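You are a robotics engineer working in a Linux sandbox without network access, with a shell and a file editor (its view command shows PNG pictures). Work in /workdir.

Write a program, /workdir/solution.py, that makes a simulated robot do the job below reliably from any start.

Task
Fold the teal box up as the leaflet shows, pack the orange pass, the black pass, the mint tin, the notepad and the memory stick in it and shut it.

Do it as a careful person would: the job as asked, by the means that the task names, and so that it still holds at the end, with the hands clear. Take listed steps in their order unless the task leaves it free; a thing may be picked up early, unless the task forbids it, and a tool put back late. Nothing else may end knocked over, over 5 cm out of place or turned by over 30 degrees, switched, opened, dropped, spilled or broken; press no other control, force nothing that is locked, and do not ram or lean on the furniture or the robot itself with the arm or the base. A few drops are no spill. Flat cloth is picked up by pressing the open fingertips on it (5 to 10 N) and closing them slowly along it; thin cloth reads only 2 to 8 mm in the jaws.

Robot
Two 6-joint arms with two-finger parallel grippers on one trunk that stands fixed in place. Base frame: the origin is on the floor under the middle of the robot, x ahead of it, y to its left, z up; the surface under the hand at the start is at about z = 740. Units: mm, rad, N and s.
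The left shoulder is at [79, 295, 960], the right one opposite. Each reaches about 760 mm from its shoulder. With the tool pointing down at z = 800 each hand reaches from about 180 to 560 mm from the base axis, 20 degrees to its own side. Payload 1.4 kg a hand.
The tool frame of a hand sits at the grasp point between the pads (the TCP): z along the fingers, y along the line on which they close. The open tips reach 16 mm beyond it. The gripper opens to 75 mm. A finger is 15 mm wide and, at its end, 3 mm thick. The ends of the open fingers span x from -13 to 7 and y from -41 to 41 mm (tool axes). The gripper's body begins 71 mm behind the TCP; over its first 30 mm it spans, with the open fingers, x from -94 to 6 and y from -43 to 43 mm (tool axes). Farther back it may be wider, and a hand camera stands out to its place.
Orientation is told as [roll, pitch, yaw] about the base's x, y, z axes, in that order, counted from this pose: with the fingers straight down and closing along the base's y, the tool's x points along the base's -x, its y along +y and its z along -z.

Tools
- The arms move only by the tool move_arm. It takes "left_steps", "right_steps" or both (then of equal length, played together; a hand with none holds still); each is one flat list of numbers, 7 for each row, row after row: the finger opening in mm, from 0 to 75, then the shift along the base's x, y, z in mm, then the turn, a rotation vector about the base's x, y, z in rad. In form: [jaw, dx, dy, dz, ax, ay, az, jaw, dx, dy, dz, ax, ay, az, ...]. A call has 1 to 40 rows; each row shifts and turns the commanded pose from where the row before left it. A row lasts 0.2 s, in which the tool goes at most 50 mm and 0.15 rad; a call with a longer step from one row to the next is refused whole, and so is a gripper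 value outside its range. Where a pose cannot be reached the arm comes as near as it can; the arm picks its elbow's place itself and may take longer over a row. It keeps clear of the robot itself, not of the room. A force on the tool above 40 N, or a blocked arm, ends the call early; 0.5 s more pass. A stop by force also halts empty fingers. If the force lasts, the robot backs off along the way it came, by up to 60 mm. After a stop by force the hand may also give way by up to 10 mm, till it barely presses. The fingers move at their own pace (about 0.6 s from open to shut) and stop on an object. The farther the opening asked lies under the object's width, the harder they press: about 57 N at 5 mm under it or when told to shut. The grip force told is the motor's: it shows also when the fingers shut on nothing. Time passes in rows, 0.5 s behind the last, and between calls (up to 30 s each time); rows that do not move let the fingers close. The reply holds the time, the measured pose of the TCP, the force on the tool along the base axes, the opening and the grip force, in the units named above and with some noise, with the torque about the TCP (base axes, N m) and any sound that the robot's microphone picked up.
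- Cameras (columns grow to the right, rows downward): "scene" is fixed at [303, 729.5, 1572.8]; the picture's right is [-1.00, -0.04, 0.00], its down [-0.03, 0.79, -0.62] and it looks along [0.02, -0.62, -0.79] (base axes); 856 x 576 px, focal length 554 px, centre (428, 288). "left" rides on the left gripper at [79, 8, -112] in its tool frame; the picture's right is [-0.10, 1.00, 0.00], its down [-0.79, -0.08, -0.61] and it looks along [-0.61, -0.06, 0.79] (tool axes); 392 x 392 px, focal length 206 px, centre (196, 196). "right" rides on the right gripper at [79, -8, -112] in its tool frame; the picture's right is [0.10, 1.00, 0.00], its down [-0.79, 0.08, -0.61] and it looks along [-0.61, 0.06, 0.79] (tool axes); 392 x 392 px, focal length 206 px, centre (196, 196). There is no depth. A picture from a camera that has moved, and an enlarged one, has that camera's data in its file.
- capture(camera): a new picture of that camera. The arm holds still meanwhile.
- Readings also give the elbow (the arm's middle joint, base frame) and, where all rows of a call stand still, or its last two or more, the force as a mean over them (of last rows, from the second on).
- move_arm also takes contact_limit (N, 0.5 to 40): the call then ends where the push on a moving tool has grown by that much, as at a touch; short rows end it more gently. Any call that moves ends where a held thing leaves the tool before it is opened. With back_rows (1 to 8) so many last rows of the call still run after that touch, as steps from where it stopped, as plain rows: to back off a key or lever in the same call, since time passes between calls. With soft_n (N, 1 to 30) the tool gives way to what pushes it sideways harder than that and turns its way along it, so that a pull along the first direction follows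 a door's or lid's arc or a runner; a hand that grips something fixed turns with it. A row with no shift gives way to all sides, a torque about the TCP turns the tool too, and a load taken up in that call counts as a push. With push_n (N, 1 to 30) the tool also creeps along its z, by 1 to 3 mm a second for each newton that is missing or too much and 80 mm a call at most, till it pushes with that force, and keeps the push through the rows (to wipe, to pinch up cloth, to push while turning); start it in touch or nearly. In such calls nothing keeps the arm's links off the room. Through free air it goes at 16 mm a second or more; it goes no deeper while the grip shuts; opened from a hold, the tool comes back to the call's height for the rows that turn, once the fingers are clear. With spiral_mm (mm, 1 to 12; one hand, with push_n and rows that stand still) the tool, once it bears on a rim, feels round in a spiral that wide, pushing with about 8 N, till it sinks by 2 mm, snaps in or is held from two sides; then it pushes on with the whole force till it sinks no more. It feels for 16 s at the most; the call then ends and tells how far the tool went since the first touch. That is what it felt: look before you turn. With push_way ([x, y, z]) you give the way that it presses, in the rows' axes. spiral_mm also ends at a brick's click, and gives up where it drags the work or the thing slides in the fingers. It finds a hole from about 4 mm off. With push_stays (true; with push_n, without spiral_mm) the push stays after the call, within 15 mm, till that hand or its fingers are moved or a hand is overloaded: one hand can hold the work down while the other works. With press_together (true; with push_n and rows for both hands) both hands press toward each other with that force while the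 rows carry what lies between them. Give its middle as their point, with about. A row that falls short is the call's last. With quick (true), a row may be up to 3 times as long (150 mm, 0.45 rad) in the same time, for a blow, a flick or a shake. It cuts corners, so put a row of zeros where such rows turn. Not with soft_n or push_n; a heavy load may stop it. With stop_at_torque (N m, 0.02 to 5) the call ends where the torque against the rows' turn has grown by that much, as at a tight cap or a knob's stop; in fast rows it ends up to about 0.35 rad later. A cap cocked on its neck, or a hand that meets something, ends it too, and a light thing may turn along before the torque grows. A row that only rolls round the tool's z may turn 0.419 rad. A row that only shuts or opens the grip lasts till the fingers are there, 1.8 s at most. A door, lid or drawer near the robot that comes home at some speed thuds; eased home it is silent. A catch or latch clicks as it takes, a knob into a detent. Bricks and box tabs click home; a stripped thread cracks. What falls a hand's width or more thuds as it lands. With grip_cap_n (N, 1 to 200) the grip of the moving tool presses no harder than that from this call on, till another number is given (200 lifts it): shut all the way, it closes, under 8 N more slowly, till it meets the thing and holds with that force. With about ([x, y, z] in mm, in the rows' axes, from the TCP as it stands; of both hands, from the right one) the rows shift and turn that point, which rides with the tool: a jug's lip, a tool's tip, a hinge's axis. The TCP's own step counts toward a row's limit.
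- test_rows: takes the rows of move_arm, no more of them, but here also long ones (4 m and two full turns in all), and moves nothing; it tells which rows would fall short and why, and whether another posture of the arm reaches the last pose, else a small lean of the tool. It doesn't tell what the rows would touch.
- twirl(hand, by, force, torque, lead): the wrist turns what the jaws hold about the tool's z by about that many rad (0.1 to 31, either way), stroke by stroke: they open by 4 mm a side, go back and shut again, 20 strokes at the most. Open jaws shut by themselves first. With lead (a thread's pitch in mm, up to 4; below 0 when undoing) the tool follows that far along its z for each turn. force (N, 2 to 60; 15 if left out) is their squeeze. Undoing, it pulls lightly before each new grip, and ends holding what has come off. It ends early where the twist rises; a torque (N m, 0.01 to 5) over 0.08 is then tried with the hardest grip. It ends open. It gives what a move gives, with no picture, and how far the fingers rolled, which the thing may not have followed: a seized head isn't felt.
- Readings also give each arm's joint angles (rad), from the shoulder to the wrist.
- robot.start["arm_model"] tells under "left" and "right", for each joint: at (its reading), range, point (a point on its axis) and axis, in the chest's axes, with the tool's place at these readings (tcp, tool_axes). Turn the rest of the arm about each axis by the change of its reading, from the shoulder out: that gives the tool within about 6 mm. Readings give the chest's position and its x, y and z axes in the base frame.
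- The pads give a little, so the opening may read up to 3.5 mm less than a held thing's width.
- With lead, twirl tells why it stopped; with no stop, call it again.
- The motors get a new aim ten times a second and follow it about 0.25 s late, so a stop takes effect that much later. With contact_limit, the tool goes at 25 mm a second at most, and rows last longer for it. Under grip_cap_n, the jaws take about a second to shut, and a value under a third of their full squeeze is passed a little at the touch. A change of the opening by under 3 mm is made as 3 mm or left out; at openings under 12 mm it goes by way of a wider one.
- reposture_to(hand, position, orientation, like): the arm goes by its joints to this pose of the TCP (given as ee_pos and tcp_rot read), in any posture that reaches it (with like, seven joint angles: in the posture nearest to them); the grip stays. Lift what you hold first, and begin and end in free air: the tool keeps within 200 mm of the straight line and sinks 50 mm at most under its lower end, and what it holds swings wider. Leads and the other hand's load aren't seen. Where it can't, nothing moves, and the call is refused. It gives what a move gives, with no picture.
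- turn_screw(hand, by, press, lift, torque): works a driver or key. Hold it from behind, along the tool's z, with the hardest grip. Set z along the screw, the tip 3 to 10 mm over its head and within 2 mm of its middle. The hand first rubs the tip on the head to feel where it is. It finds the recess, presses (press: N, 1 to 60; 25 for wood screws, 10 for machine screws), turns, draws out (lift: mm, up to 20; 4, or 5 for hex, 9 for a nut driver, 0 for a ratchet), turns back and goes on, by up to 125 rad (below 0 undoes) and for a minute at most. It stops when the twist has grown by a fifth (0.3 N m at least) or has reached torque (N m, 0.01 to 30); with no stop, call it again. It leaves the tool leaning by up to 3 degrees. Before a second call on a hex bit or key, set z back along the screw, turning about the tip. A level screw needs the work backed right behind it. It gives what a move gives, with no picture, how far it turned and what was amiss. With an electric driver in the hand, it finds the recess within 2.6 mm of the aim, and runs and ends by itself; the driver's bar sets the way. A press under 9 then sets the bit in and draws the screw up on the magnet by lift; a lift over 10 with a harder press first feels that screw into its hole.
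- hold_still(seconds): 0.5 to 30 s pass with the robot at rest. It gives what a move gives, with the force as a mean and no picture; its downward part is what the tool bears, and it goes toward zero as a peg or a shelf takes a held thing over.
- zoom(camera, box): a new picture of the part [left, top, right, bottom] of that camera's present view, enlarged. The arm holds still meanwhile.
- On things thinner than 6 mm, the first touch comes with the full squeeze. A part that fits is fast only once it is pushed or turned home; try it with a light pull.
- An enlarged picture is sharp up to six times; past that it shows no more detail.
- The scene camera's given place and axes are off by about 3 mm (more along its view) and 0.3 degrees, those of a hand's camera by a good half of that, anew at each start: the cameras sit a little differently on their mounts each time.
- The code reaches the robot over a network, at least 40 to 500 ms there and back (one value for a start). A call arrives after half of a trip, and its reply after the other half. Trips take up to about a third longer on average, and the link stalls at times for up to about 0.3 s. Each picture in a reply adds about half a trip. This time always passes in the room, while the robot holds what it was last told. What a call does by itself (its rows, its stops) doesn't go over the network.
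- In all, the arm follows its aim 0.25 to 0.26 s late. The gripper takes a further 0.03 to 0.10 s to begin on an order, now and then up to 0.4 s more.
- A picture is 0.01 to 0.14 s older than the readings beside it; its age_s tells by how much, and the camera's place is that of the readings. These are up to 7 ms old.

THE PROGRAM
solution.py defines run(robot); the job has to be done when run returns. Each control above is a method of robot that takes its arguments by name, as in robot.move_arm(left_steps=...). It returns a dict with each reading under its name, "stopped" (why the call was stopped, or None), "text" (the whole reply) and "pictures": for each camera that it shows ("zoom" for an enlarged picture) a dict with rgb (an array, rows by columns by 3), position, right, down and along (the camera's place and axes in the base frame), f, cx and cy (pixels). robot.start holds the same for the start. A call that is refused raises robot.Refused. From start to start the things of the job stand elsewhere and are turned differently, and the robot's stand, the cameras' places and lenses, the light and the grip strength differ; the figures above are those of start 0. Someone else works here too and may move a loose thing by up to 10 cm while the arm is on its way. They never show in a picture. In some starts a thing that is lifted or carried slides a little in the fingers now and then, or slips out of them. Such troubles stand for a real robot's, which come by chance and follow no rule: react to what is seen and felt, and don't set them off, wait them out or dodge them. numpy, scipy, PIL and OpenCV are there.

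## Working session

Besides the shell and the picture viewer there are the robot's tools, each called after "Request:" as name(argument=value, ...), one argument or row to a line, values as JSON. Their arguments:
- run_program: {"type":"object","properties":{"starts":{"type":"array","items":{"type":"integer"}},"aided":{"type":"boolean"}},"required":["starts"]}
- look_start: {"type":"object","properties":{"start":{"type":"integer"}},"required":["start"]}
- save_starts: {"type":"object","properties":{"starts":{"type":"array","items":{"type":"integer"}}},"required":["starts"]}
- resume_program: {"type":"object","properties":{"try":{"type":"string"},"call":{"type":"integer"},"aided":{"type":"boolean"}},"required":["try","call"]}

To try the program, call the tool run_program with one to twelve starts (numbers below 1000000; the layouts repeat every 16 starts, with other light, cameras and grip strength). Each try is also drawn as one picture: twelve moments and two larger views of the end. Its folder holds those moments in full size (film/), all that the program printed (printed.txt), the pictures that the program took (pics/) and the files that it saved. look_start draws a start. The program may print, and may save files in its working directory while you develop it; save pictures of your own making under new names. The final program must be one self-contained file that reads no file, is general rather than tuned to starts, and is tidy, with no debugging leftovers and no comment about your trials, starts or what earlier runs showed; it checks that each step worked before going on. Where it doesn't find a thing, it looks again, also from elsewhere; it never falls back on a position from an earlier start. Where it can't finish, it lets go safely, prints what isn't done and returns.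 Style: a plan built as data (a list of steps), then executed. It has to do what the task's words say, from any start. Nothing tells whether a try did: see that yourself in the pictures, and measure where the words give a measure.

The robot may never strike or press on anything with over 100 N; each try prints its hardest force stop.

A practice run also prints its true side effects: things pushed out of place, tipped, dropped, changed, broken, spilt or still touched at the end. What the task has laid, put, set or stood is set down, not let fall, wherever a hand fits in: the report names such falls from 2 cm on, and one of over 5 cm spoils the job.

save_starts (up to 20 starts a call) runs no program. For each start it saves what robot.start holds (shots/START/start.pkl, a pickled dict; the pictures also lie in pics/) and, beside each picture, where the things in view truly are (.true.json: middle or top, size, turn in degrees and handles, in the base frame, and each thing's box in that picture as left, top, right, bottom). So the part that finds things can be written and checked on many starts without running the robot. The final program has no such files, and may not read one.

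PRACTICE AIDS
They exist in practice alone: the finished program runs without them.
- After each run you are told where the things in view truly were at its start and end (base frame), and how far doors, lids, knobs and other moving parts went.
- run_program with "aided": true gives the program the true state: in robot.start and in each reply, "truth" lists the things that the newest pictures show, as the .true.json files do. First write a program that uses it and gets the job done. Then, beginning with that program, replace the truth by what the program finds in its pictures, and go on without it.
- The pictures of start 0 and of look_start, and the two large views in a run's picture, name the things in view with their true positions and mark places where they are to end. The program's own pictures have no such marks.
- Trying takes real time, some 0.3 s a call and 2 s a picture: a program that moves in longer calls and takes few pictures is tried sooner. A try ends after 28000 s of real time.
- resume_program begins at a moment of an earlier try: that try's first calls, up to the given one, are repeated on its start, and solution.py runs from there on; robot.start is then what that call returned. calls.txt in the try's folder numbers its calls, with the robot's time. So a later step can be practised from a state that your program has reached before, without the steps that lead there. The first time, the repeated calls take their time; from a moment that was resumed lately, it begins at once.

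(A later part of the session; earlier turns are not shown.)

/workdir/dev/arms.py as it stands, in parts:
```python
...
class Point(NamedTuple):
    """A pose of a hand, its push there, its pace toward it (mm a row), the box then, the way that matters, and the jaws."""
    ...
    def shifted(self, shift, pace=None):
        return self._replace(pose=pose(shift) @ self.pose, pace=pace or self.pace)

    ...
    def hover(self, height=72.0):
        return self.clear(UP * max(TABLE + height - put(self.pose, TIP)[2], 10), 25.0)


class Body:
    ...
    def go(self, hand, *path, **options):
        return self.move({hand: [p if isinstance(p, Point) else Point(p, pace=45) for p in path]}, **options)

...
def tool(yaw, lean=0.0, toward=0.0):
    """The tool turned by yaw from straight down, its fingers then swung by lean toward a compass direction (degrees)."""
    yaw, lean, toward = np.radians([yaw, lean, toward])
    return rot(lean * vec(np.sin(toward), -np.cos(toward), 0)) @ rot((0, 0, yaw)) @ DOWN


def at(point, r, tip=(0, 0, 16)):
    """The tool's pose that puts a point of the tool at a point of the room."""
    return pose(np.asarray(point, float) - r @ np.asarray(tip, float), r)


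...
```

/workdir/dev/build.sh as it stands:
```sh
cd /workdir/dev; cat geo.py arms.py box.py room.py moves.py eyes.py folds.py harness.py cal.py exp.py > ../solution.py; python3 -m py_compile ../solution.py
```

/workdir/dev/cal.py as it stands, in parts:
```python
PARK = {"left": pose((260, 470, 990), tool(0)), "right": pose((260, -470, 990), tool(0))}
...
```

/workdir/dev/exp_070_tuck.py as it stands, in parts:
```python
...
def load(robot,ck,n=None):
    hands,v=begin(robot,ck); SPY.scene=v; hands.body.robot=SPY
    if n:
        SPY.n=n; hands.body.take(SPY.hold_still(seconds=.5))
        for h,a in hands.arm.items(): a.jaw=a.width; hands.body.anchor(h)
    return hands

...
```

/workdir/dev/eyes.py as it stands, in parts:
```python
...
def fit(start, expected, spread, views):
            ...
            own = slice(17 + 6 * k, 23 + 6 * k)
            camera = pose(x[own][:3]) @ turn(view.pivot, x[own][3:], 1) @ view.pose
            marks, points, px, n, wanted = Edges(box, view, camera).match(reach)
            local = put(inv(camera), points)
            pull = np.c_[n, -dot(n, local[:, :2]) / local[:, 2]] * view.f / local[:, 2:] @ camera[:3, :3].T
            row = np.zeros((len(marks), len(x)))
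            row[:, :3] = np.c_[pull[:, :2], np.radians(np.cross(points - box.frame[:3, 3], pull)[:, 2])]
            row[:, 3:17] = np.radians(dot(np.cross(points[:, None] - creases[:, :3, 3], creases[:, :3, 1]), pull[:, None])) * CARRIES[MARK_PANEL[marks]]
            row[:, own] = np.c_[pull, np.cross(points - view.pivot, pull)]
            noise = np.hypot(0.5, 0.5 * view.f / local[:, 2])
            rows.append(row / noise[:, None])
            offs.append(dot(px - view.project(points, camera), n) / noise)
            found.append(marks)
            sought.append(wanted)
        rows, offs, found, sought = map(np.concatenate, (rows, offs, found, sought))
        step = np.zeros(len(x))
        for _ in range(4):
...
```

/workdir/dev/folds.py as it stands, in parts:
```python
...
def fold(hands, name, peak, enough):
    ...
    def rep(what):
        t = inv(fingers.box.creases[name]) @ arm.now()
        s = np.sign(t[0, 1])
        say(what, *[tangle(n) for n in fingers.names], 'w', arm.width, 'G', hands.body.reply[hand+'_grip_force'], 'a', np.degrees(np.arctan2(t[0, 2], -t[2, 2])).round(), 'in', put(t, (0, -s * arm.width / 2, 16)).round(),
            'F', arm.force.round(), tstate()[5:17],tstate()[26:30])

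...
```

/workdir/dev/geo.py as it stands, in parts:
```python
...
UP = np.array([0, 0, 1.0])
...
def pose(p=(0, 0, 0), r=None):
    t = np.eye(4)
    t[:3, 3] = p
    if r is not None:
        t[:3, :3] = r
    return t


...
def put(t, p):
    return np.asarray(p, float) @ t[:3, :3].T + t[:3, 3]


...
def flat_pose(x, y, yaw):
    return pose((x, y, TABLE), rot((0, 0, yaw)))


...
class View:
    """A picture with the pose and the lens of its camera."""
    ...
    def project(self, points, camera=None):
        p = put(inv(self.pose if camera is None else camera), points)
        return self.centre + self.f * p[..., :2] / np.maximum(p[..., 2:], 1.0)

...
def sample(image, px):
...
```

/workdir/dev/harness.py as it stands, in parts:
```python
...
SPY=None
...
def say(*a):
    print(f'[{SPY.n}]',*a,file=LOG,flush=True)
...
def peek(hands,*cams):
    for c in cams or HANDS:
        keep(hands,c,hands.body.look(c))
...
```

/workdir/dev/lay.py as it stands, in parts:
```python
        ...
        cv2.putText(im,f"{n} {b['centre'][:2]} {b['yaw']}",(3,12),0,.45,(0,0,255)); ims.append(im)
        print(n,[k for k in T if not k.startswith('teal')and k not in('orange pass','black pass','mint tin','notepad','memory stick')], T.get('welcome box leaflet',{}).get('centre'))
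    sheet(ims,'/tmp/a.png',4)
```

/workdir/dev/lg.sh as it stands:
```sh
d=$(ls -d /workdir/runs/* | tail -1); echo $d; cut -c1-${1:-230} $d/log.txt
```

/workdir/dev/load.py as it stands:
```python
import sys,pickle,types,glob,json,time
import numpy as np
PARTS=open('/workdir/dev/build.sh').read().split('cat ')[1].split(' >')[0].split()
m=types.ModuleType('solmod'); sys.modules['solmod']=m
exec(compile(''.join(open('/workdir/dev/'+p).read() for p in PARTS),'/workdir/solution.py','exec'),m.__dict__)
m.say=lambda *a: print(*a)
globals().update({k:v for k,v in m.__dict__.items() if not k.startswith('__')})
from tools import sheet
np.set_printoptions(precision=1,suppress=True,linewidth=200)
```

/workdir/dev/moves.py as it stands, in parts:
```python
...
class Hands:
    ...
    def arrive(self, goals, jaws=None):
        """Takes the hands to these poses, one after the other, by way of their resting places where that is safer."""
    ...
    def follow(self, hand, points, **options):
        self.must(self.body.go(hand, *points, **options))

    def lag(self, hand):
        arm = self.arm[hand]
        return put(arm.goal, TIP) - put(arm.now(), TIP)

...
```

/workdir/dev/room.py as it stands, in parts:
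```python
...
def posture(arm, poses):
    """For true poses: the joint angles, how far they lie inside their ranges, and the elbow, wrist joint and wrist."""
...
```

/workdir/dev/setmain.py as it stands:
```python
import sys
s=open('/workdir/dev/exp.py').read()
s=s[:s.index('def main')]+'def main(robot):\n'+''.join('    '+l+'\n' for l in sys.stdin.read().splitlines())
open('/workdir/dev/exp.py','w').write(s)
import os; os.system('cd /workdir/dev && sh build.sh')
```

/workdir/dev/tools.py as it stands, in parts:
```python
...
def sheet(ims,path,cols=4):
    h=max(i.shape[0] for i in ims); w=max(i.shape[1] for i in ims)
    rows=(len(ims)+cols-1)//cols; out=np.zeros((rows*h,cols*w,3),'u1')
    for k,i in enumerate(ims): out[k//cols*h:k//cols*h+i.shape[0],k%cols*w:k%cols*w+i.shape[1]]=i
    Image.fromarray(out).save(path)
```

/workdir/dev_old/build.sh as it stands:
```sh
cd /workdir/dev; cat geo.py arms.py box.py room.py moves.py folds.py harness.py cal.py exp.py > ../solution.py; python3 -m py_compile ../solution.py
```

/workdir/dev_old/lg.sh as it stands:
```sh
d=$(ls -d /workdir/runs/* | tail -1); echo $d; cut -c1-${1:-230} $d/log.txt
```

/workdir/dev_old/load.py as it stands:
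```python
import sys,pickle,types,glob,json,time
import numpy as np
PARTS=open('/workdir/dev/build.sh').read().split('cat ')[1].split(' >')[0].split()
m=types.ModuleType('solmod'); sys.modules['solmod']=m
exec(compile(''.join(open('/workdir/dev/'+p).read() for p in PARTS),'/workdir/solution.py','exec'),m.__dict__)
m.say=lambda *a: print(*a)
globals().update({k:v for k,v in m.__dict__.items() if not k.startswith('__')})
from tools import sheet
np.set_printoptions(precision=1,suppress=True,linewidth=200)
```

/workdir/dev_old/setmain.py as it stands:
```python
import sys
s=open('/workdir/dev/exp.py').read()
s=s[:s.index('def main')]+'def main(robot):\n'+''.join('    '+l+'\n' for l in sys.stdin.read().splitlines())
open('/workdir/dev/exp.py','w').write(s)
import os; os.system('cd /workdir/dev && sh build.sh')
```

View /tmp/a.png

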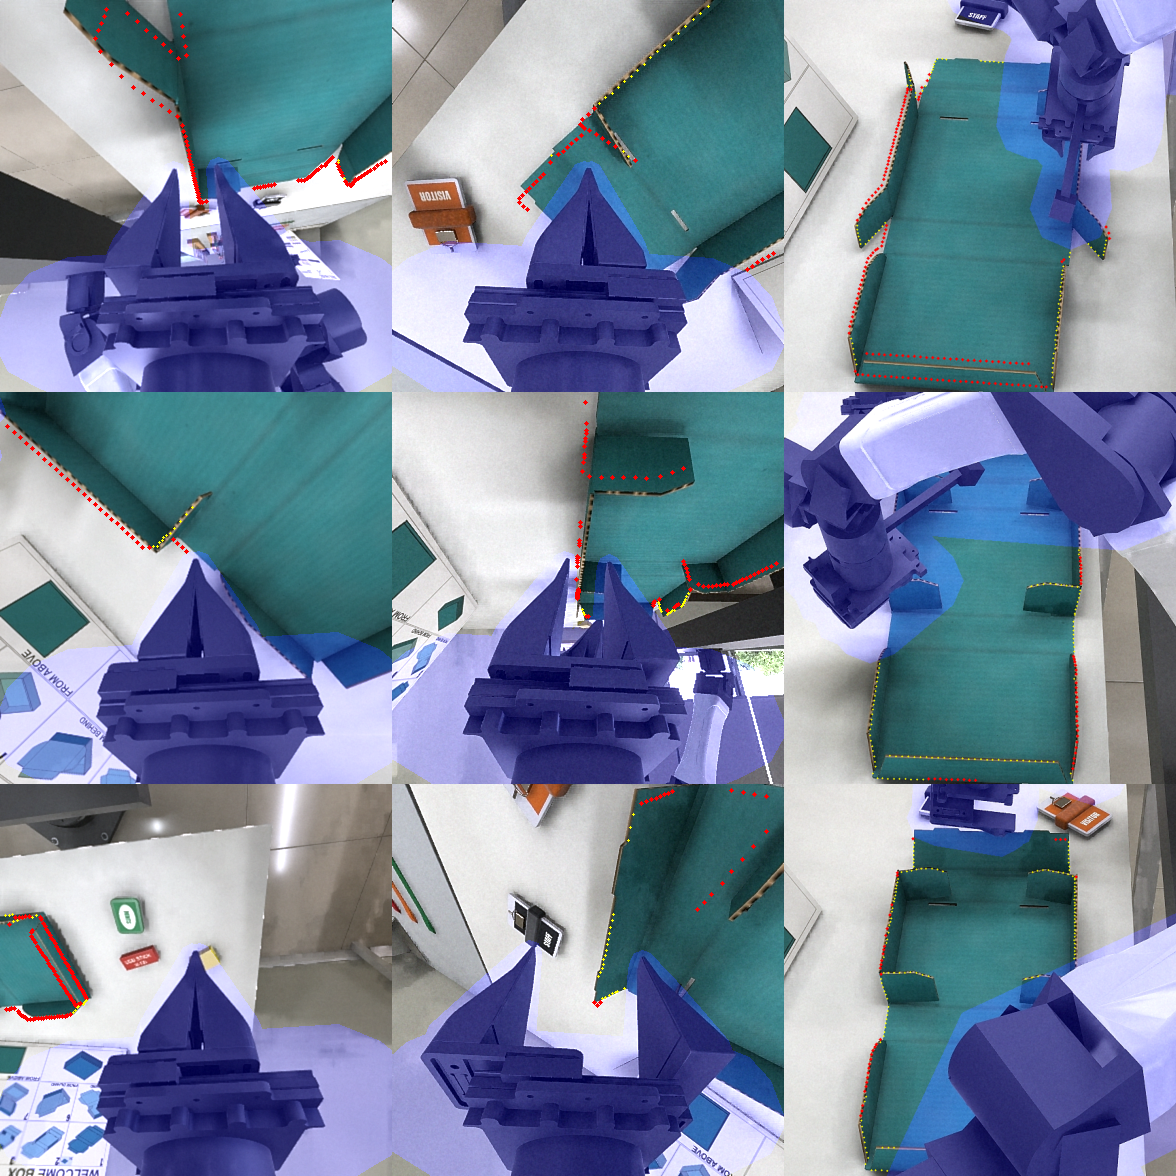

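```bash
cd /workdir/dev; export OMP_NUM_THREADS=1; sed -i 's/row\[:, own\] = np.c_\[pull/row[:, own] = -np.c_[pull/' eyes.py; python vt.py 053 229,284,315
```

```text
214 lrs 0.3 0.1 229/325 [ 0.5 -0.8 -0.3] [ 0.2  0.5 -0.9] [-1.1  0.1  0.1]
219 lr 0.2 0.0 159/186 [ 1.6 -1.2  0.1] [-0.1  1.1 -0.5] [ 0.1 -1.1 -0.2]
229 lrs 0.9 0.1 264/368 [ 1.1  0.  -0.4] [-0.2 -0.2 -0.6] [-0.2  0.4  0.1] Ls85:+1(1) Lf85:-0(1) Lb-40:-4(1)
234 lr 0.2 0.0 145/193 [ 2.   0.3 -0.2] [-0.7  0.   0.8] [ 0.6 -0.   0. ]
244 lrs 0.6 0.1 259/380 [ 2.8 -0.4 -0.4] [-4.8  1.1  2.5] [ 1.6  0.3 -0.2] Lb91:-0(2)
252 lrs 0.3 0.1 244/319 [ 0.3 -0.   0. ] [ 0.2  0.8 -1.2] [-0.9 -0.1 -0.1]
257 lr 0.1 0.0 88/132 [ 0.3 -1.4  0.3] [-0.1  0.4  0.2] [ 0.2 -0.3  0.2]
267 lrs 0.5 0.1 240/308 [-1.6 -1.2 -0.1] [3.8 1.1 0.6] [-2.  -0.8  0.3] Lf82:-3(3) Rf85:+1(1)
272 lr 0.2 0.1 122/171 [-0.4  0.1  0.3] [-0.4  0.5  0. ] [ 0.4 -0.5  0.7]
284 lrs 0.6 0.1 228/318 [-2.3 -0.4 -0.1] [-0.3  0.3 -0.3] [ 3.9 -0.8  1.6] Rb90:-0(2)
292 lrs 0.3 0.1 196/265 [ 0.  -0.1  0.1] [ 1.7  0.7 -0.2] [-0.3 -0.9  1.4]
297 r 0.1 0.0 54/55 [-0.2  0.1 -0. ] [0.  0.  0.3]
315 lrs 0.7 0.1 271/304 [-0.6 -0.1  0.1] [-0.7  2.  -0.2] [ 0.  -1.4  0.3] T31:-2(18) I32:+2(17)
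320 lr 0.2 0.0 154/204 [ 1.6  2.  -0.2] [-0.6  0.8  1.6] [ 0.6 -0.9  0.5]
329 lrs 0.3 0.1 276/351 [-0.1  0.1  0. ] [-0.5 -0.6 -0.6] [ 0.2 -0.5 -0.4] F4:-5(1) T25:+5(4) I24:+9(4)
334 lr 0.2 0.0 157/199 [ 0.   1.1 -0. ] [0.  0.5 0.2] [-0.  -0.5  0.5]
358 lrs 0.7 0.1 268/329 [-0.3 -0.5  0. ] [ 0.5  0.1 -0.2] [-0.8 -0.8  0.8] T42:-11(37) I33:+13(38)
365 lrs 0.4 0.1 289/367 [-0.2 -0.6  0.1] [ 0.4 -0.3  0. ] [-0.7 -0.2  0.9]
372 lrs 0.3 0.1 296/373 [-0.2 -0.7  0.1] [ 0.6 -0.2  0.1] [-1.  -0.2  0.8]
```

```bash
cd /workdir/dev; export OMP_NUM_THREADS=1; python vt.py 043,054,062,066,070 189,203,338,369,433,437,445,466 | cut -c1-170
```

```text
193 lr 0.1 0.1 134/161 [ 1.7 -0.1 -0. ] [-0.7  0.   0.3] [ 0.7 -0.   0. ]
206 lrs 1.3 0.1 256/360 [ 1.1 -0.2 -0.2] [-0.8 -0.   0.6] [-0.7  0.2 -0.2] Rs91:+1(0) Rf-22:+128(1) Rb-26:+1(1)
211 lr 0.1 0.0 175/189 [ 1.6 -0.6 -0. ] [0.  0.3 0.5] [ 0.  -0.2  0.3]
220 lrs 0.6 0.1 310/403 [ 2.5 -0.7 -0. ] [-0.3  0.1  0.9] [-4.4  0.2  0. ] Lf-0:+99(2)
225 lr 0.2 0.0 249/271 [ 2.1 -0.5 -0.2] [ 0.1  0.2 -0.4] [-0.2 -0.2 -0.6]
235 lrs 0.7 0.1 490/528 [ 0.9 -1.1  0. ] [-1.2  0.7  0.7] [-1.  -0.4 -0.2] Lb-1:+0(0)
243 lrs 0.3 0.1 248/328 [-0.4  0.6  0.1] [-0.6 -0.3 -0.6] [-0.7 -0.2  0.2] Ls95:+4(1)
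248 lr 0.2 0.0 86/128 [ 4.5  0.7 -0.5] [-1.6  0.2  2.8] [ 1.6 -0.2  0.1]
257 lrs 0.6 0.1 232/306 [3.3 0.6 0.1] [-2.9 -0.1  2.9] [1.3 1.  0.1] Rf-2:-3(5)
262 lr 0.2 0.0 103/143 [ 0.8 -0.3  0.1] [-0.1  0.1 -0.2] [ 0.1 -0.2 -0.6] Ls95:+5(1)
271 lrs 0.6 0.1 207/235 [ 0.5 -1.1  0.1] [-0.2  0.7 -0.2] [-0.4  0.   0. ] Rb2:-0(1)
279 lrs 0.2 0.1 160/232 [2.9 1.  0.4] [-0.3  0.3  0.3] [ 0.3 -0.4  0.1]
284 r 0.1 0.0 63/78 [ 6.3  0.  -0.2] [-0.1 -0.   1.7]
297 lrs 0.5 0.1 186/258 [ 3.1 -2.7  0.5] [0.2 0.5 0.2] [-1.1 -0.9  2.1] T5:-5(1) I27:+3(4)
302 lr 0.2 0.0 139/173 [2.1 0.  0.2] [0.2 0.2 0.3] [-0.1 -0.1  0.6]
312 lrs 0.3 0.1 240/320 [0.6 0.9 0.1] [-0.9  0.3 -0.5] [-3.1 -1.2  1.8] Rs89:+4(1)
317 lr 0.2 0.1 193/217 [ 3.8  0.9 -0.2] [-0.4  0.7  0.9] [ 0.5 -0.7  0.6] Rs89:+3(1)
324 lrs 0.3 0.1 318/389 [ 1.  -1.3  0. ] [-2.4  0.5  1.7] [-1.8 -1.  -0. ] Rs89:+4(1)
329 lr 0.2 0.0 189/213 [ 4.   0.7 -0.2] [-0.4  0.8  0.9] [ 0.3 -0.8  0.8] Rs89:+3(1)
345 lrs 0.6 0.1 293/353 [0.6 0.5 0.2] [-2.6  0.2  0.4] [-1.5 -0.6  0.2] Rs89:+4(1) T14:-7(4) I40:+7(5)
320 lr 0.2 0.0 178/217 [ 1.9 -0.5 -0.2] [-0.4  1.   0.2] [ 0.3 -1.1 -0. ]
339 lrs 0.6 0.1 307/347 [-0.1 -1.  -0.2] [-0.5  1.5  0.2] [-0.3 -1.6  0.8] F43:+1(1)
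344 lr 0.2 0.0 188/239 [ 0.6  0.9 -0. ] [0.3 0.9 0.1] [-0.3 -0.9  0.5] I33:+4(2)
365 lrs 1.2 0.1 210/258 [-0.6 -0.2  0.2] [-0.  -0.5 -0.2] [-0.8 -0.6  0.7] F52:+1(2) T39:+9(4) I65:-13(5)
370 lrs 0.4 0.1 235/298 [-0.4  0.   0.1] [-0.3 -0.3  0.8] [-0.2 -0.5  0. ]
375 lr 0.2 0.0 186/203 [0.2 0.1 0.3] [ 0.9  1.6 -0.4] [-1.  -1.6  1.3] Rf90:-5(4)
401 lrs 0.3 0.1 348/453 [ 0.9 -7.4  0.1] [ 0.8  1.3 -0.4] [-1.2 -1.4  1.2] Lb91:+4(2) T78:-4(3)
406 lr 0.2 0.0 219/323 [ 1.3 -7.6  0. ] [-0.4  1.3  0.1] [ 0.4 -1.2 -1.4] Rs89:+4(1) T78:-5(3)
417 lrs 0.3 0.1 267/344 [0.7 0.2 0.1] [-1.1 -0.4  1.1] [-0.2 -0.8 -0.1]
421 r 0.1 0.0 63/63 [1.2 1.4 0.2] [ 0.1 -0.   0.2]
424 r 0.1 0.0 63/63 [1.2 1.6 0.1] [-0.   0.1  0.3]
427 r 0.1 0.0 63/63 [1.  1.4 0.2] [-0.   0.   0.2]
430 r 0.1 0.0 63/63 [1.1 1.3 0.1] [ 0.  -0.   0.1]
433 r 0.1 0.0 63/63 [1.  1.4 0.2] [-0.1  0.   0.2]
436 r 0.1 0.0 63/63 [1.1 1.3 0.2] [-0.  -0.1  0.2]
439 r 0.1 0.0 62/62 [1.  1.5 0.2] [-0.1 -0.   0.2]
442 r 0.1 0.0 61/61 [1.1 1.6 0.1] [-0.1  0.   0.2]
445 r 0.1 0.0 61/61 [1.2 1.6 0.1] [-0.  -0.   0.2]
422 lrs 0.4 0.1 290/380 [ 0.2 -1.2  0. ] [-1.6  0.1  1.3] [-0.5 -0.2 -0.1] B14:-3(1)
427 lr 0.1 0.0 217/235 [ 1.5 -4.3 -0.2] [-0.4  0.5  0.5] [ 0.4 -0.5 -0.6] F90:+7(1) T80:-4(3) Lid-3:+3(1)
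448 lrs 0.8 0.1 64/260 [ -20.7 -166.3   -0.2] [-0.   2.9 -2.2] [-0.4 -0.4  0.1] Rs89:-5(2) Lid11:-20(4) Fl86:-8(2)
433 r 0.1 0.0 25/25 [-11.6   4.9   0.5] [ 0. -0. -0.]
435 r 0.1 0.0 51/53 [-5.7  0.9 -0.1] [-0.  0. -0.]
437 r 0.3 0.0 105/112 [-7.6 47.8  0. ] [-0.  -0.3 -0.2] Lid69:+0(3)
439 r 0.2 0.0 67/99 [ 2.2 48.2  0.3] [ 0.  -0.2  0.8] Ls89:-5(2) Lid69:-6(2) Fl109:-22(60)
441 r 0.1 0.0 63/86 [ 3.4 43.7  0.1] [ 0.  -0.2 -0.3] Ls89:-4(2) Lid76:-5(2) Fl102:+7(4)
443 r 0.1 0.0 57/62 [-9.  42.7 -0. ] [-0.1 -0.2  0.9] Lid81:-5(3) Fl97:+5(4)
445 r 0.2 0.0 75/99 [ 1.9 45.6  0.2] [ 0.  -0.2 -0.1] Ls89:-5(2) Rs89:-4(3)
447 r 0.1 0.0 74/102 [ 3.2 43.   0.2] [-0.  -0.3 -0.4] Ls89:-3(2)
449 r 0.2 0.0 69/95 [ 1.9 41.3  0.1] [-0.  -0.3  0.1] Rs89:+4(2) Rf90:-3(2) Fl90:+3(4)
451 r 0.1 0.0 72/87 [ 0.4 41.2 -0.1] [-0.  -0.2  0.4] Rs90:+4(2) Rf90:-3(2)
453 r 0.1 0.0 71/85 [ 0.7 41.3 -0.1] [-0.  -0.2  0.4] Rs90:+4(2) Rf90:-3(2)
455 r 0.1 0.0 70/92 [ 0.8 41.3 -0.1] [ 0.  -0.2  0.4] Rs90:+4(2) Rf90:-3(2)
458 r 0.2 0.0 72/84 [ 0.3 41.3 -0.1] [-0.1 -0.2  0.3] Rs90:+4(2) Rf90:-3(2)
460 r 0.2 0.0 76/95 [ 0.7 41.2 -0.2] [-0.  -0.2  0.3] Rs90:+4(2) Rf90:-3(2)
462 r 0.1 0.0 85/104 [ 0.8 41.3 -0.2] [-0.  -0.2  0.4] Rs90:+4(2) Rf90:-3(2)
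464 r 0.2 0.0 102/121 [ 1.5 41.3 -0.2] [ 0.1 -0.2  0.4] Rs90:+4(2) Rf90:-3(2)
466 rlrs 0.5 0.1 351/479 [-0.1 40.6  0.3] [-0.4 -0.2  0.2] [-0.3 -0.4 -0.2] [-0.4 -0.2  0.2] Rs90:+4(1)
```

View /tmp/a.png

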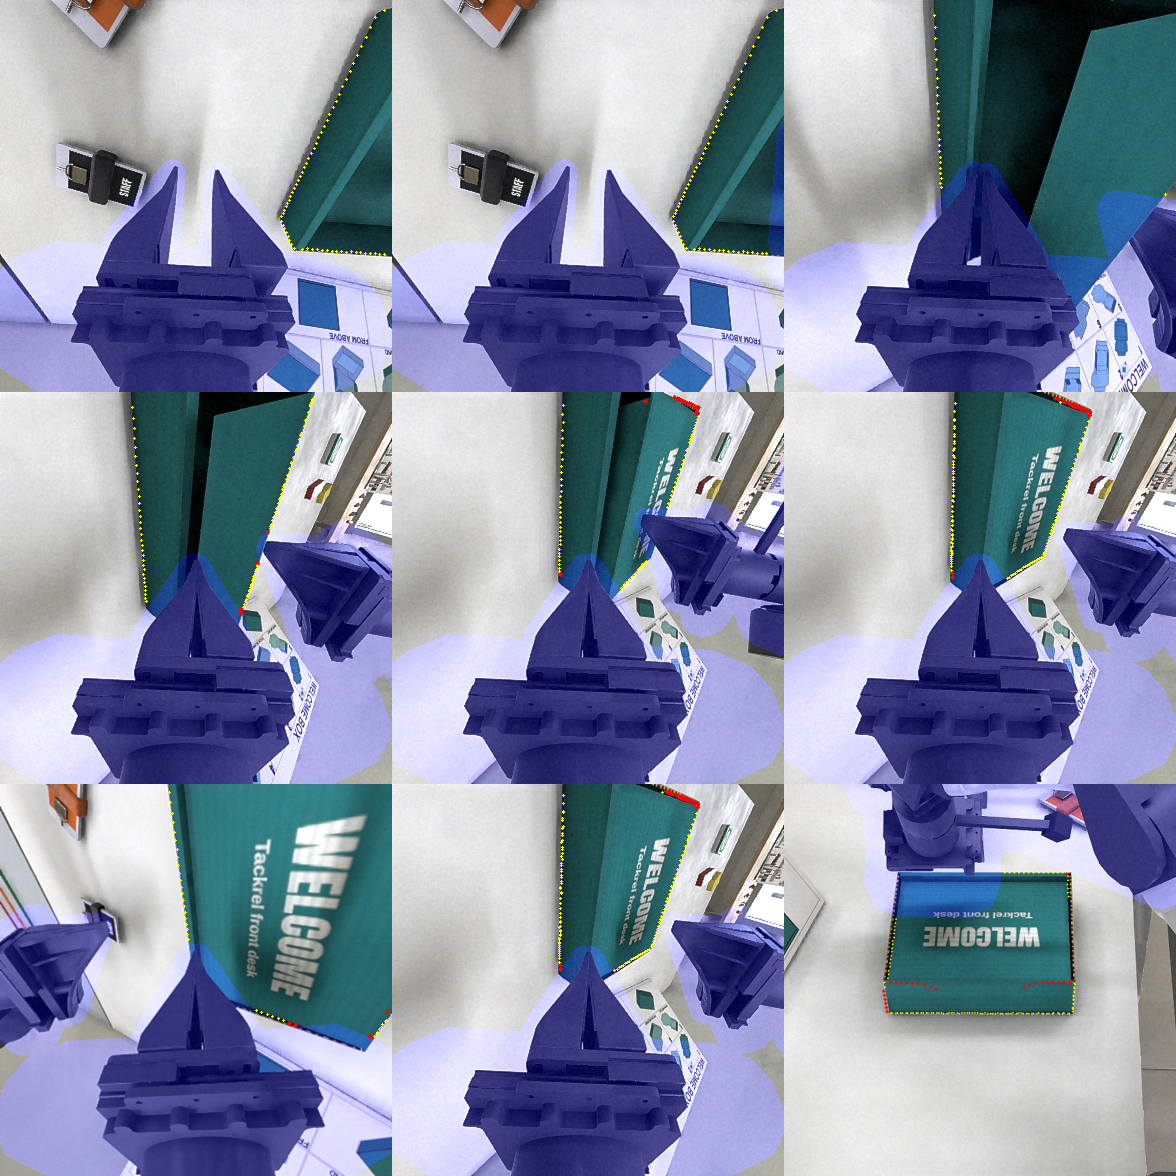

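```bash
cd /workdir/dev; cd ../dev_old; sed -i 's#/workdir/dev#/workdir/dev_old#g' setmain.py; python setmain.py <<'E'
hands=load(robot,'043_start0/ck_208.pkl')
body=hands.body
I={'orange pass':(271,-389,-129),'black pass':(449,-418,164),'mint tin':(298,353,-4),'notepad':(403,476,-64),'memory stick':(384,349,103)}
hands.arrive(PARK)
def rep(h,name,*a):
    peek(hands,h); T={t['name']:t for t in SPY.truth}.get(name,{})
    say(name,*a,'w',hands.arm[h].width,'G',body.reply[h+'_grip_force'],'lag',hands.lag(h).round(),T.get('centre'),T.get('yaw'),T.get('tilt'))
def grip(h,name,turn,off,z,jaw,cap=10):
    x,y,yaw=I[name]; f=flat_pose(x,y,np.radians(yaw))
    r=max([tool(yaw+turn),tool(yaw+turn+180)],key=lambda r:posture(hands.arm[h],at(put(f,(0,0,0)),r))[1])
    p=Point(at(put(f,(*off,z)),r),pace=6,jaw=jaw)
    hands.arrive({h:p.hover(70).pose@pose((-45,0,0))},{h:jaw}); peek(hands,h)
    hands.follow(h,[p.hover(40),p]); rep(h,name,'down')
    body.go(h,*[p._replace(jaw=0)]*7,grip_cap_n=cap); rep(h,name,'shut')
    body.go(h,p._replace(jaw=0).shifted(18*UP)); rep(h,name,'up')
    body.go(h,p._replace(jaw=0),*[p]*5,p.hover(70)); rep(h,name,'left')
grip('right','orange pass',90,(0,0),3,75)
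grip('right','orange pass',90,(0,24),2,75)
grip('right','black pass',0,(0,0),9,45)
grip('left','mint tin',0,(0,0),4,70)
grip('left','notepad',0,(0,0),4,65)
grip('left','memory stick',0,(0,0),4,60)
hands.arrive({'left':pose((420,60,960),tool(-20,10,0))}); peek(hands,'left'); say([t for t in SPY.truth if 'leaf' in t['name']])
E
```

```text
(no output)
```

Request:
resume_program(
  try="043_start0",
  call=208,
  aided=true,
)

```text
start 0: the program ran to its end; ended at 696 s after 38 calls; force stops 0; side effects: none; picture: runs/071_start0/film.png
truly, at the start (base frame, mm): teal box middle [365.0, -128.0, 741.0], turned -2.0 degrees; orange pass middle [271.0, -389.0, 748.0], turned -129.0 degrees; teal box inside top [365.0, -126.0, 743.0], turned -2.0 degrees; black pass middle [449.0, -418.0, 748.0], turned 164.0 degrees; mint tin middle [298.0, 353.0, 749.0], turned -4.0 degrees; notepad middle [403.0, 476.0, 749.0], turned -64.0 degrees; memory stick middle [384.0, 349.0, 749.0], turned 103.0 degrees; teal box lid flap middle [379.0, 212.0, 741.0], turned to 0.0 degrees (shut 90.0, open 0.0); teal box lid middle [374.0, 104.0, 741.0], turned to 0.0 degrees (shut 90.0, open 0.0); teal box right lid wing middle [497.0, 102.0, 741.0], turned to 0.0 degrees (shut 90.0, open 0.0); teal box left lid wing middle [252.0, 112.0, 741.0], turned to 0.0 degrees (shut 90.0, open 0.0); teal box left side middle [232.0, -122.0, 741.0], turned to 0.0 degrees (shut 90.0, open 0.0); teal box left back ear middle [237.0, -5.0, 741.0], turned to 0.0 degrees (shut 90.0, open 0.0); teal box back wall middle [370.0, -9.0, 741.0], turned to -0.0 degrees (shut 90.0, open 0.0); teal box left front ear middle [227.0, -239.0, 741.0], turned to -0.0 degrees (shut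 90.0, open 0.0); teal box right back ear middle [502.0, -16.0, 741.0], turned to 0.0 degrees (shut 90.0, open 0.0)
truly, at the end (base frame, mm): teal box middle [389.0, -124.0, 742.0], turned -5.0 degrees; orange pass middle [271.0, -389.0, 748.0], turned -129.0 degrees; teal box inside top [389.0, -122.0, 743.0], turned -5.0 degrees; black pass middle [449.0, -418.0, 748.0], turned 164.0 degrees; mint tin middle [298.0, 353.0, 749.0], turned -4.0 degrees; notepad middle [403.0, 476.0, 749.0], turned -64.0 degrees; memory stick middle [384.0, 349.0, 749.0], turned 103.0 degrees; teal box left side middle [285.0, -114.0, 768.0], turned to 94.8 degrees (shut 90.0, open 0.0); teal box left back ear middle [277.0, -3.0, 769.0], turned to -40.1 degrees (shut 90.0, open 0.0); teal box back wall middle [400.0, -6.0, 742.0], turned to 0.0 degrees (shut 90.0, open 0.0); teal box right front ear middle [495.0, -250.0, 768.0], turned to -21.8 degrees (shut 90.0, open 0.0); teal box left front ear middle [256.0, -223.0, 769.0], turned to -40.2 degrees (shut 90.0, open 0.0); teal box right side middle [495.0, -134.0, 768.0], turned to 90.6 degrees (shut 90.0, open 0.0); teal box front wall middle [378.0, -242.0, 742.0], turned to 0.0 degrees (shut 90.0, open 0.0); teal box left lid wing middle [308.0, 119.0, 762.0], turned to 87.0 degrees (shut 90.0, open 0.0); teal box right back ear middle [518.0, -21.0, 768.0], turned to -26.2 degrees (shut 90.0, open 0.0)
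truly, parts that move: teal box lid flap turns from 90 (shut) to 0 (open) degrees: 0 at the start, 0 to 162.7 on the way, 86.8 at the end; teal box lid turns from 90 (shut) to 0 (open) degrees: 0 at the start, 0 to 0.1 on the way, -0 at the end; teal box right lid wing turns from 90 (shut) to 0 (open) degrees: 0 at the start, 0 to 162.9 on the way, 84.8 at the end; teal box left lid wing turns from 90 (shut) to 0 (open) degrees: 0 at the start, 0 to 161.2 on the way, 87 at the end; teal box left side turns from 90 (shut) to 0 (open) degrees: 0 at the start, 0 to 158.5 on the way, 94.8 at the end; teal box left back ear turns from 90 (shut) to 0 (open) degrees: 0 at the start, -70.8 to 0 on the way, -40.1 at the end; teal box back wall turns from 90 (shut) to 0 (open) degrees: -0 at the start, -0.1 to -0 on the way, 0 at the end; teal box left front ear turns from 90 (shut) to 0 (open) degrees: -0 at the start, -70.9 to -0 on the way, -40.2 at the end
```

```bash
sh /workdir/dev/lg.sh 250
```

```text
/workdir/runs/071_start0
[433] [390.0, -114.0, 742.0] y-6 t0 B-0 Lw87 lag [ 63. -49.  74.] [-147.  -14.  -31.] F [-1.  2. -0.] 
[435] [390.0, -114.0, 742.0] y-6 t0 B-0 Lw87 lag [ 62. -49.  73.] [-157.  -23.  -67.] F [-2.  2.  1.] 
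[437] [390.0, -114.0, 742.0] y-6 t0 B-0 Lw87 T0 lag [ 63. -50.  74.] [-157.  -23.  -67.] F [-4.  4.  2.] 
[437] CHECKPOINT 437
[439] [390.0, -114.0, 742.0] y-6 t0 B-0 Lw87 lag [ 63. -50.  74.] [-153.  -28.  -67.] F [-1.  2.  0.] 
[441] [390.0, -114.0, 742.0] y-6 t0 B-0 Lw87 lag [ 65. -52.  76.] [-153.  -27.  -69.] F [-1.  2.  0.] 
[443] [390.0, -114.0, 741.0] y-6 t0 B0 T0 lag [ 64. -53.  73.] [-154.  -28.  -68.] F [0. 1. 2.] 
[445] [390.0, -114.0, 741.0] y-6 t0 B0 Lw87 T0 lag [ 64. -53.  73.] [-156.  -22.  -70.] F [-2.  4.  3.] 
[445] CHECKPOINT 445
[447] [390.0, -117.0, 741.0] y-6 t0 B0 Lw87 T0 lag [ 64. -52.  61.] [-156.  -22.  -70.] F [-6.  6.  9.] 
[449] [390.0, -120.0, 741.0] y-6 t0 B0 Lw87 T0 lag [ 64. -50.  51.] [-156.  -22.  -70.] F [-1.  5. 11.] 
[451] [390.0, -120.0, 741.0] y-6 t0 B0 Lw87 T0 lag [ 64. -49.  51.] [-156.  -22.  -70.] F [ 1.  6. 18.] 
[453] [390.0, -120.0, 741.0] y-6 t0 B0 Lw87 T0 lag [ 65. -48.  50.] [-156.  -22.  -70.] F [ 1.  4. 25.] 
[455] [390.0, -120.0, 741.0] y-6 t0 B0 Lw87 T0 lag [ 70. -49.  54.] [-156.  -22.  -70.] F [ 0.  7. 32.] 
[455] CHECKPOINT 455
[458] [389.0, -124.0, 741.0] y-5 t0 B-0 Lw87 T0 lag [ 64. -45.  50.] [-156.  -22.  -70.] F [ 5. -1.  3.]  0
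[460] [389.0, -124.0, 741.0] y-5 t0 B0 Lw87 T0 lag [ 64. -45.  60.] [-156.  -22.  -70.] F [-1.  1.  2.]  10
[462] [389.0, -124.0, 742.0] y-5 t0 B0 Lw87 T0 lag [ 62. -47.  67.] [-156.  -22.  -70.] F [ 2. -1. -2.]  25
[464] [389.0, -124.0, 742.0] y-5 t0 B0 Lw87 lag [ 62. -51.  68.] [-156.  -22.  -70.] F [ 1. -0. -1.]  60
[466] [389.0, -124.0, 742.0] y-5 t0 B0 Lw87 lag [ 61. -51.  67.] [-156.  -22.  -70.] F [-1.  0. -1.] 
[469] TRUTH box [389.0, -124.0, 742.0] y-5 t0 Ls95 Rs91 Lf-40 Rf-22 Lb-40 Rb-26 F0 B0 Lw87
```

```bash
cd /workdir/dev_old; sed -i 's#/workdir/dev\b#/workdir/dev_old#g' build.sh; cat build.sh; sh build.sh; tail -4 ../solution.py
```

```text
cd /workdir/dev_old; cat geo.py arms.py box.py room.py moves.py folds.py harness.py cal.py exp.py > ../solution.py; python3 -m py_compile ../solution.py
    grip('left','mint tin',0,(0,0),4,70)
    grip('left','notepad',0,(0,0),4,65)
    grip('left','memory stick',0,(0,0),4,60)
    hands.arrive({'left':pose((420,60,960),tool(-20,10,0))}); peek(hands,'left'); say([t for t in SPY.truth if 'leaf' in t['name']])
```

Request:
resume_program(
  try="043_start0",
  call=208,
  aided=true,
)

```text
start 0: the program ran to its end; ended at 748 s after 65 calls; force stops 0; side effects: none; picture: runs/072_start0/film.png
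truly, at the start (base frame, mm): teal box middle [365.0, -128.0, 741.0], turned -2.0 degrees; orange pass middle [271.0, -389.0, 748.0], turned -129.0 degrees; teal box inside top [365.0, -126.0, 743.0], turned -2.0 degrees; black pass middle [449.0, -418.0, 748.0], turned 164.0 degrees; mint tin middle [298.0, 353.0, 749.0], turned -4.0 degrees; notepad middle [403.0, 476.0, 749.0], turned -64.0 degrees; memory stick middle [384.0, 349.0, 749.0], turned 103.0 degrees; teal box lid flap middle [379.0, 212.0, 741.0], turned to 0.0 degrees (shut 90.0, open 0.0); teal box lid middle [374.0, 104.0, 741.0], turned to 0.0 degrees (shut 90.0, open 0.0); teal box right lid wing middle [497.0, 102.0, 741.0], turned to 0.0 degrees (shut 90.0, open 0.0); teal box left lid wing middle [252.0, 112.0, 741.0], turned to 0.0 degrees (shut 90.0, open 0.0); teal box left side middle [232.0, -122.0, 741.0], turned to 0.0 degrees (shut 90.0, open 0.0); teal box left back ear middle [237.0, -5.0, 741.0], turned to 0.0 degrees (shut 90.0, open 0.0); teal box back wall middle [370.0, -9.0, 741.0], turned to -0.0 degrees (shut 90.0, open 0.0); teal box left front ear middle [227.0, -239.0, 741.0], turned to -0.0 degrees (shut 90.0, open 0.0); teal box right back ear middle [502.0, -16.0, 741.0], turned to 0.0 degrees (shut 90.0, open 0.0)
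truly, at the end (base frame, mm): teal box middle [390.0, -114.0, 742.0], turned -6.0 degrees; orange pass middle [271.0, -391.0, 748.0], turned -128.0 degrees; teal box inside top [390.0, -113.0, 743.0], turned -6.0 degrees; black pass middle [446.0, -427.0, 748.0], turned 168.0 degrees; mint tin middle [296.0, 356.0, 749.0], turned -4.0 degrees; notepad middle [402.0, 476.0, 749.0], turned -63.0 degrees; memory stick middle [380.0, 348.0, 749.0], turned 103.0 degrees; teal box inner wall middle [372.0, -291.0, 742.0], turned to -0.0 degrees (shut 90.0, open 0.0); teal box right front ear middle [494.0, -241.0, 768.0], turned to -21.8 degrees (shut 90.0, open 0.0); teal box wall top middle [375.0, -262.0, 742.0], turned to 0.0 degrees (shut 90.0, open 0.0); teal box front wall middle [378.0, -232.0, 742.0], turned to 0.0 degrees (shut 90.0, open 0.0); teal box lid middle [413.0, 116.0, 741.0], turned to 0.0 degrees (shut 90.0, open 0.0); teal box right lid wing middle [517.0, 109.0, 762.0], turned to 84.8 degrees (shut 90.0, open 0.0); teal box back wall middle [402.0, 3.0, 741.0], turned to -0.0 degrees (shut 90.0, open 0.0); teal box right back ear middle [520.0, -13.0, 768.0], turned to -26.2 degrees (shut 90.0, open 0.0); teal box left lid wing middle [311.0, 130.0, 762.0], turned to 87.0 degrees (shut 90.0, open 0.0)
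truly, parts that move: teal box lid flap turns from 90 (shut) to 0 (open) degrees: 0 at the start, 0 to 86.7 on the way, 86.7 at the end; teal box lid turns from 90 (shut) to 0 (open) degrees: 0 at the start, 0 to 0 on the way, 0 at the end; teal box right lid wing turns from 90 (shut) to 0 (open) degrees: 0 at the start, 0 to 84.8 on the way, 84.8 at the end; teal box left lid wing turns from 90 (shut) to 0 (open) degrees: 0 at the start, 0 to 87 on the way, 87 at the end; teal box left side turns from 90 (shut) to 0 (open) degrees: 0 at the start, 0 to 94.8 on the way, 94.8 at the end; teal box left back ear turns from 90 (shut) to 0 (open) degrees: 0 at the start, -40.2 to 0 on the way, -40.2 at the end; teal box back wall turns from 90 (shut) to 0 (open) degrees: -0 at the start, -0 to -0 on the way, -0 at the end; teal box left front ear turns from 90 (shut) to 0 (open) degrees: -0 at the start, -40.2 to -0 on the way, -40.2 at the end
```

```bash
sh /workdir/dev/lg.sh 250
```

```text
/workdir/runs/072_start0
[208] route 0.22
[210] route 0.27
[214] orange pass down w 74.9 G 0.0 lag [ 2. -0. -0.] [271.0, -389.0, 748.0] -129.0 0
[216] orange pass shut w 67.7 G 9.6 lag [ 4. -1.  2.] [270.0, -390.0, 749.0] -129.0 0
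[218] orange pass up w 67.7 G 9.2 lag [ 0.  1. -2.] [274.0, -393.0, 770.0] -129.0 1
[220] orange pass left w 74.9 G 0.0 lag [ 1. -3. -1.] [271.0, -391.0, 748.0] -129.0 0
[224] orange pass down w 74.9 G 0.0 lag [ 3. -1.  0.] [271.0, -391.0, 748.0] -129.0 0
[226] orange pass shut w 57.6 G 11.1 lag [ 4. -1.  2.] [271.0, -390.0, 749.0] -128.0 0
[228] orange pass up w 57.6 G 10.9 lag [ 0.  1. -0.] [275.0, -392.0, 768.0] -128.0 1
[230] orange pass left w 74.5 G 0.0 lag [ 0. -0. -2.] [271.0, -391.0, 748.0] -128.0 0
[230] route 0.05
[234] black pass down w 44.6 G 0.1 lag [ 1. -3. -4.] [449.0, -417.0, 749.0] 164.0 5
[236] black pass shut w 20.5 G 8.9 lag [ 0. -2. -4.] [450.0, -416.0, 749.0] 165.0 0
[238] black pass up w 20.5 G 8.6 lag [ 0. -2.  1.] [451.0, -416.0, 762.0] 165.0 0
[240] black pass left w 45.4 G 0.0 lag [-0. -2. -1.] [446.0, -427.0, 748.0] 168.0 0
[244] mint tin down w 69.8 G 0.0 lag [ 3. -2.  0.] [298.0, 353.0, 749.0] -4.0 0
[246] mint tin shut w 46.8 G 11.4 lag [ 4. -1.  2.] [298.0, 356.0, 750.0] -4.0 0
[248] mint tin up w 46.8 G 11.3 lag [ 1. -2. -2.] [302.0, 357.0, 771.0] -4.0 1
[250] mint tin left w 69.8 G 0.2 lag [ 0. -2. -0.] [296.0, 356.0, 749.0] -4.0 0
[254] notepad down w 64.8 G 0.0 lag [ 4. -2.  1.] [403.0, 476.0, 749.0] -64.0 0
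[256] notepad shut w 38.2 G 6.4 lag [ 6. -1.  3.] [400.0, 475.0, 749.0] -63.0 0
[258] notepad up w 37.8 G 6.6 lag [ 1. -3. -1.] [404.0, 477.0, 771.0] -63.0 1
[260] notepad left w 64.8 G 0.1 lag [ 1. -2. -1.] [402.0, 476.0, 749.0] -63.0 0
[265] memory stick down w 59.8 G 0.2 lag [ 4. -2.  1.] [384.0, 349.0, 749.0] 103.0 0
[267] memory stick shut w 29.5 G 11.7 lag [ 5. -2.  2.] [379.0, 348.0, 749.0] 103.0 0
[269] memory stick up w 29.5 G 12.0 lag [ 2. -2. -1.] [383.0, 348.0, 770.0] 103.0 0
[271] memory stick left w 59.8 G 0.1 lag [ 1. -1. -1.] [380.0, 348.0, 749.0] 103.0 0
[273] []
```

```bash
cd /workdir/dev; cat > t.py <<'E'
from load import *
V={v['n']:v for v in pickle.load(open('../runs/072_start0/views.pkl','rb'))}
def top(v,frame,z,half=70,res=.4):
    w=View(v['picture']); w.pose=v['pose']; a=np.arange(-half,half,res); x,y=np.meshgrid(a,-a)
    im=sample(w.rgb,w.project(put(frame,np.dstack([x,y,0*x+z])))).clip(0,255).astype('u1').copy()
    for k in range(-60,61,10): cv2.line(im,(int((k+half)/res),0),(int((k+half)/res),5+5*(k==0)),(255,0,0)); cv2.line(im,(0,int((k+half)/res)),(5+5*(k==0),int((k+half)/res)),(255,0,0))
    return im
P=lambda x,y,a:flat_pose(x,y,np.radians(a))
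sheet([V[212]['picture']['rgb'],V[232]['picture']['rgb'],V[238]['picture']['rgb'],V[273]['picture']['rgb'],top(V[212],P(271,-389,-129),12),top(V[232],P(449,-418,164),12),top(V[242],P(298,353,-4),19),top(V[252],P(403,476,-64),18)],'/tmp/a.png',4)
import glob
for f in sorted(glob.glob('../runs/00[2-7]*/calls.pkl')):
    L=[t for c in pickle.load(open(f,'rb')) for t in c[3].get('truth') or [] if 'leaf' in t['name']]
    print(f,L[:1])
E
python t.py; ls ../runs/004_start9 ../runs/007_start0 | head -70 | tr '\n' ' '; grep -l leaflet ../shots/*/pics/*.true.json | head -3
```

```text
../runs/006_start9/calls.pkl []
../runs/007_start0/calls.pkl []
../runs/004_start9: calls.txt film.png log.pkl printed.txt solution.py  ../runs/007_start0: calls.pkl calls.txt ck_cal.pkl film.png log.txt printed.txt solution.py 
```

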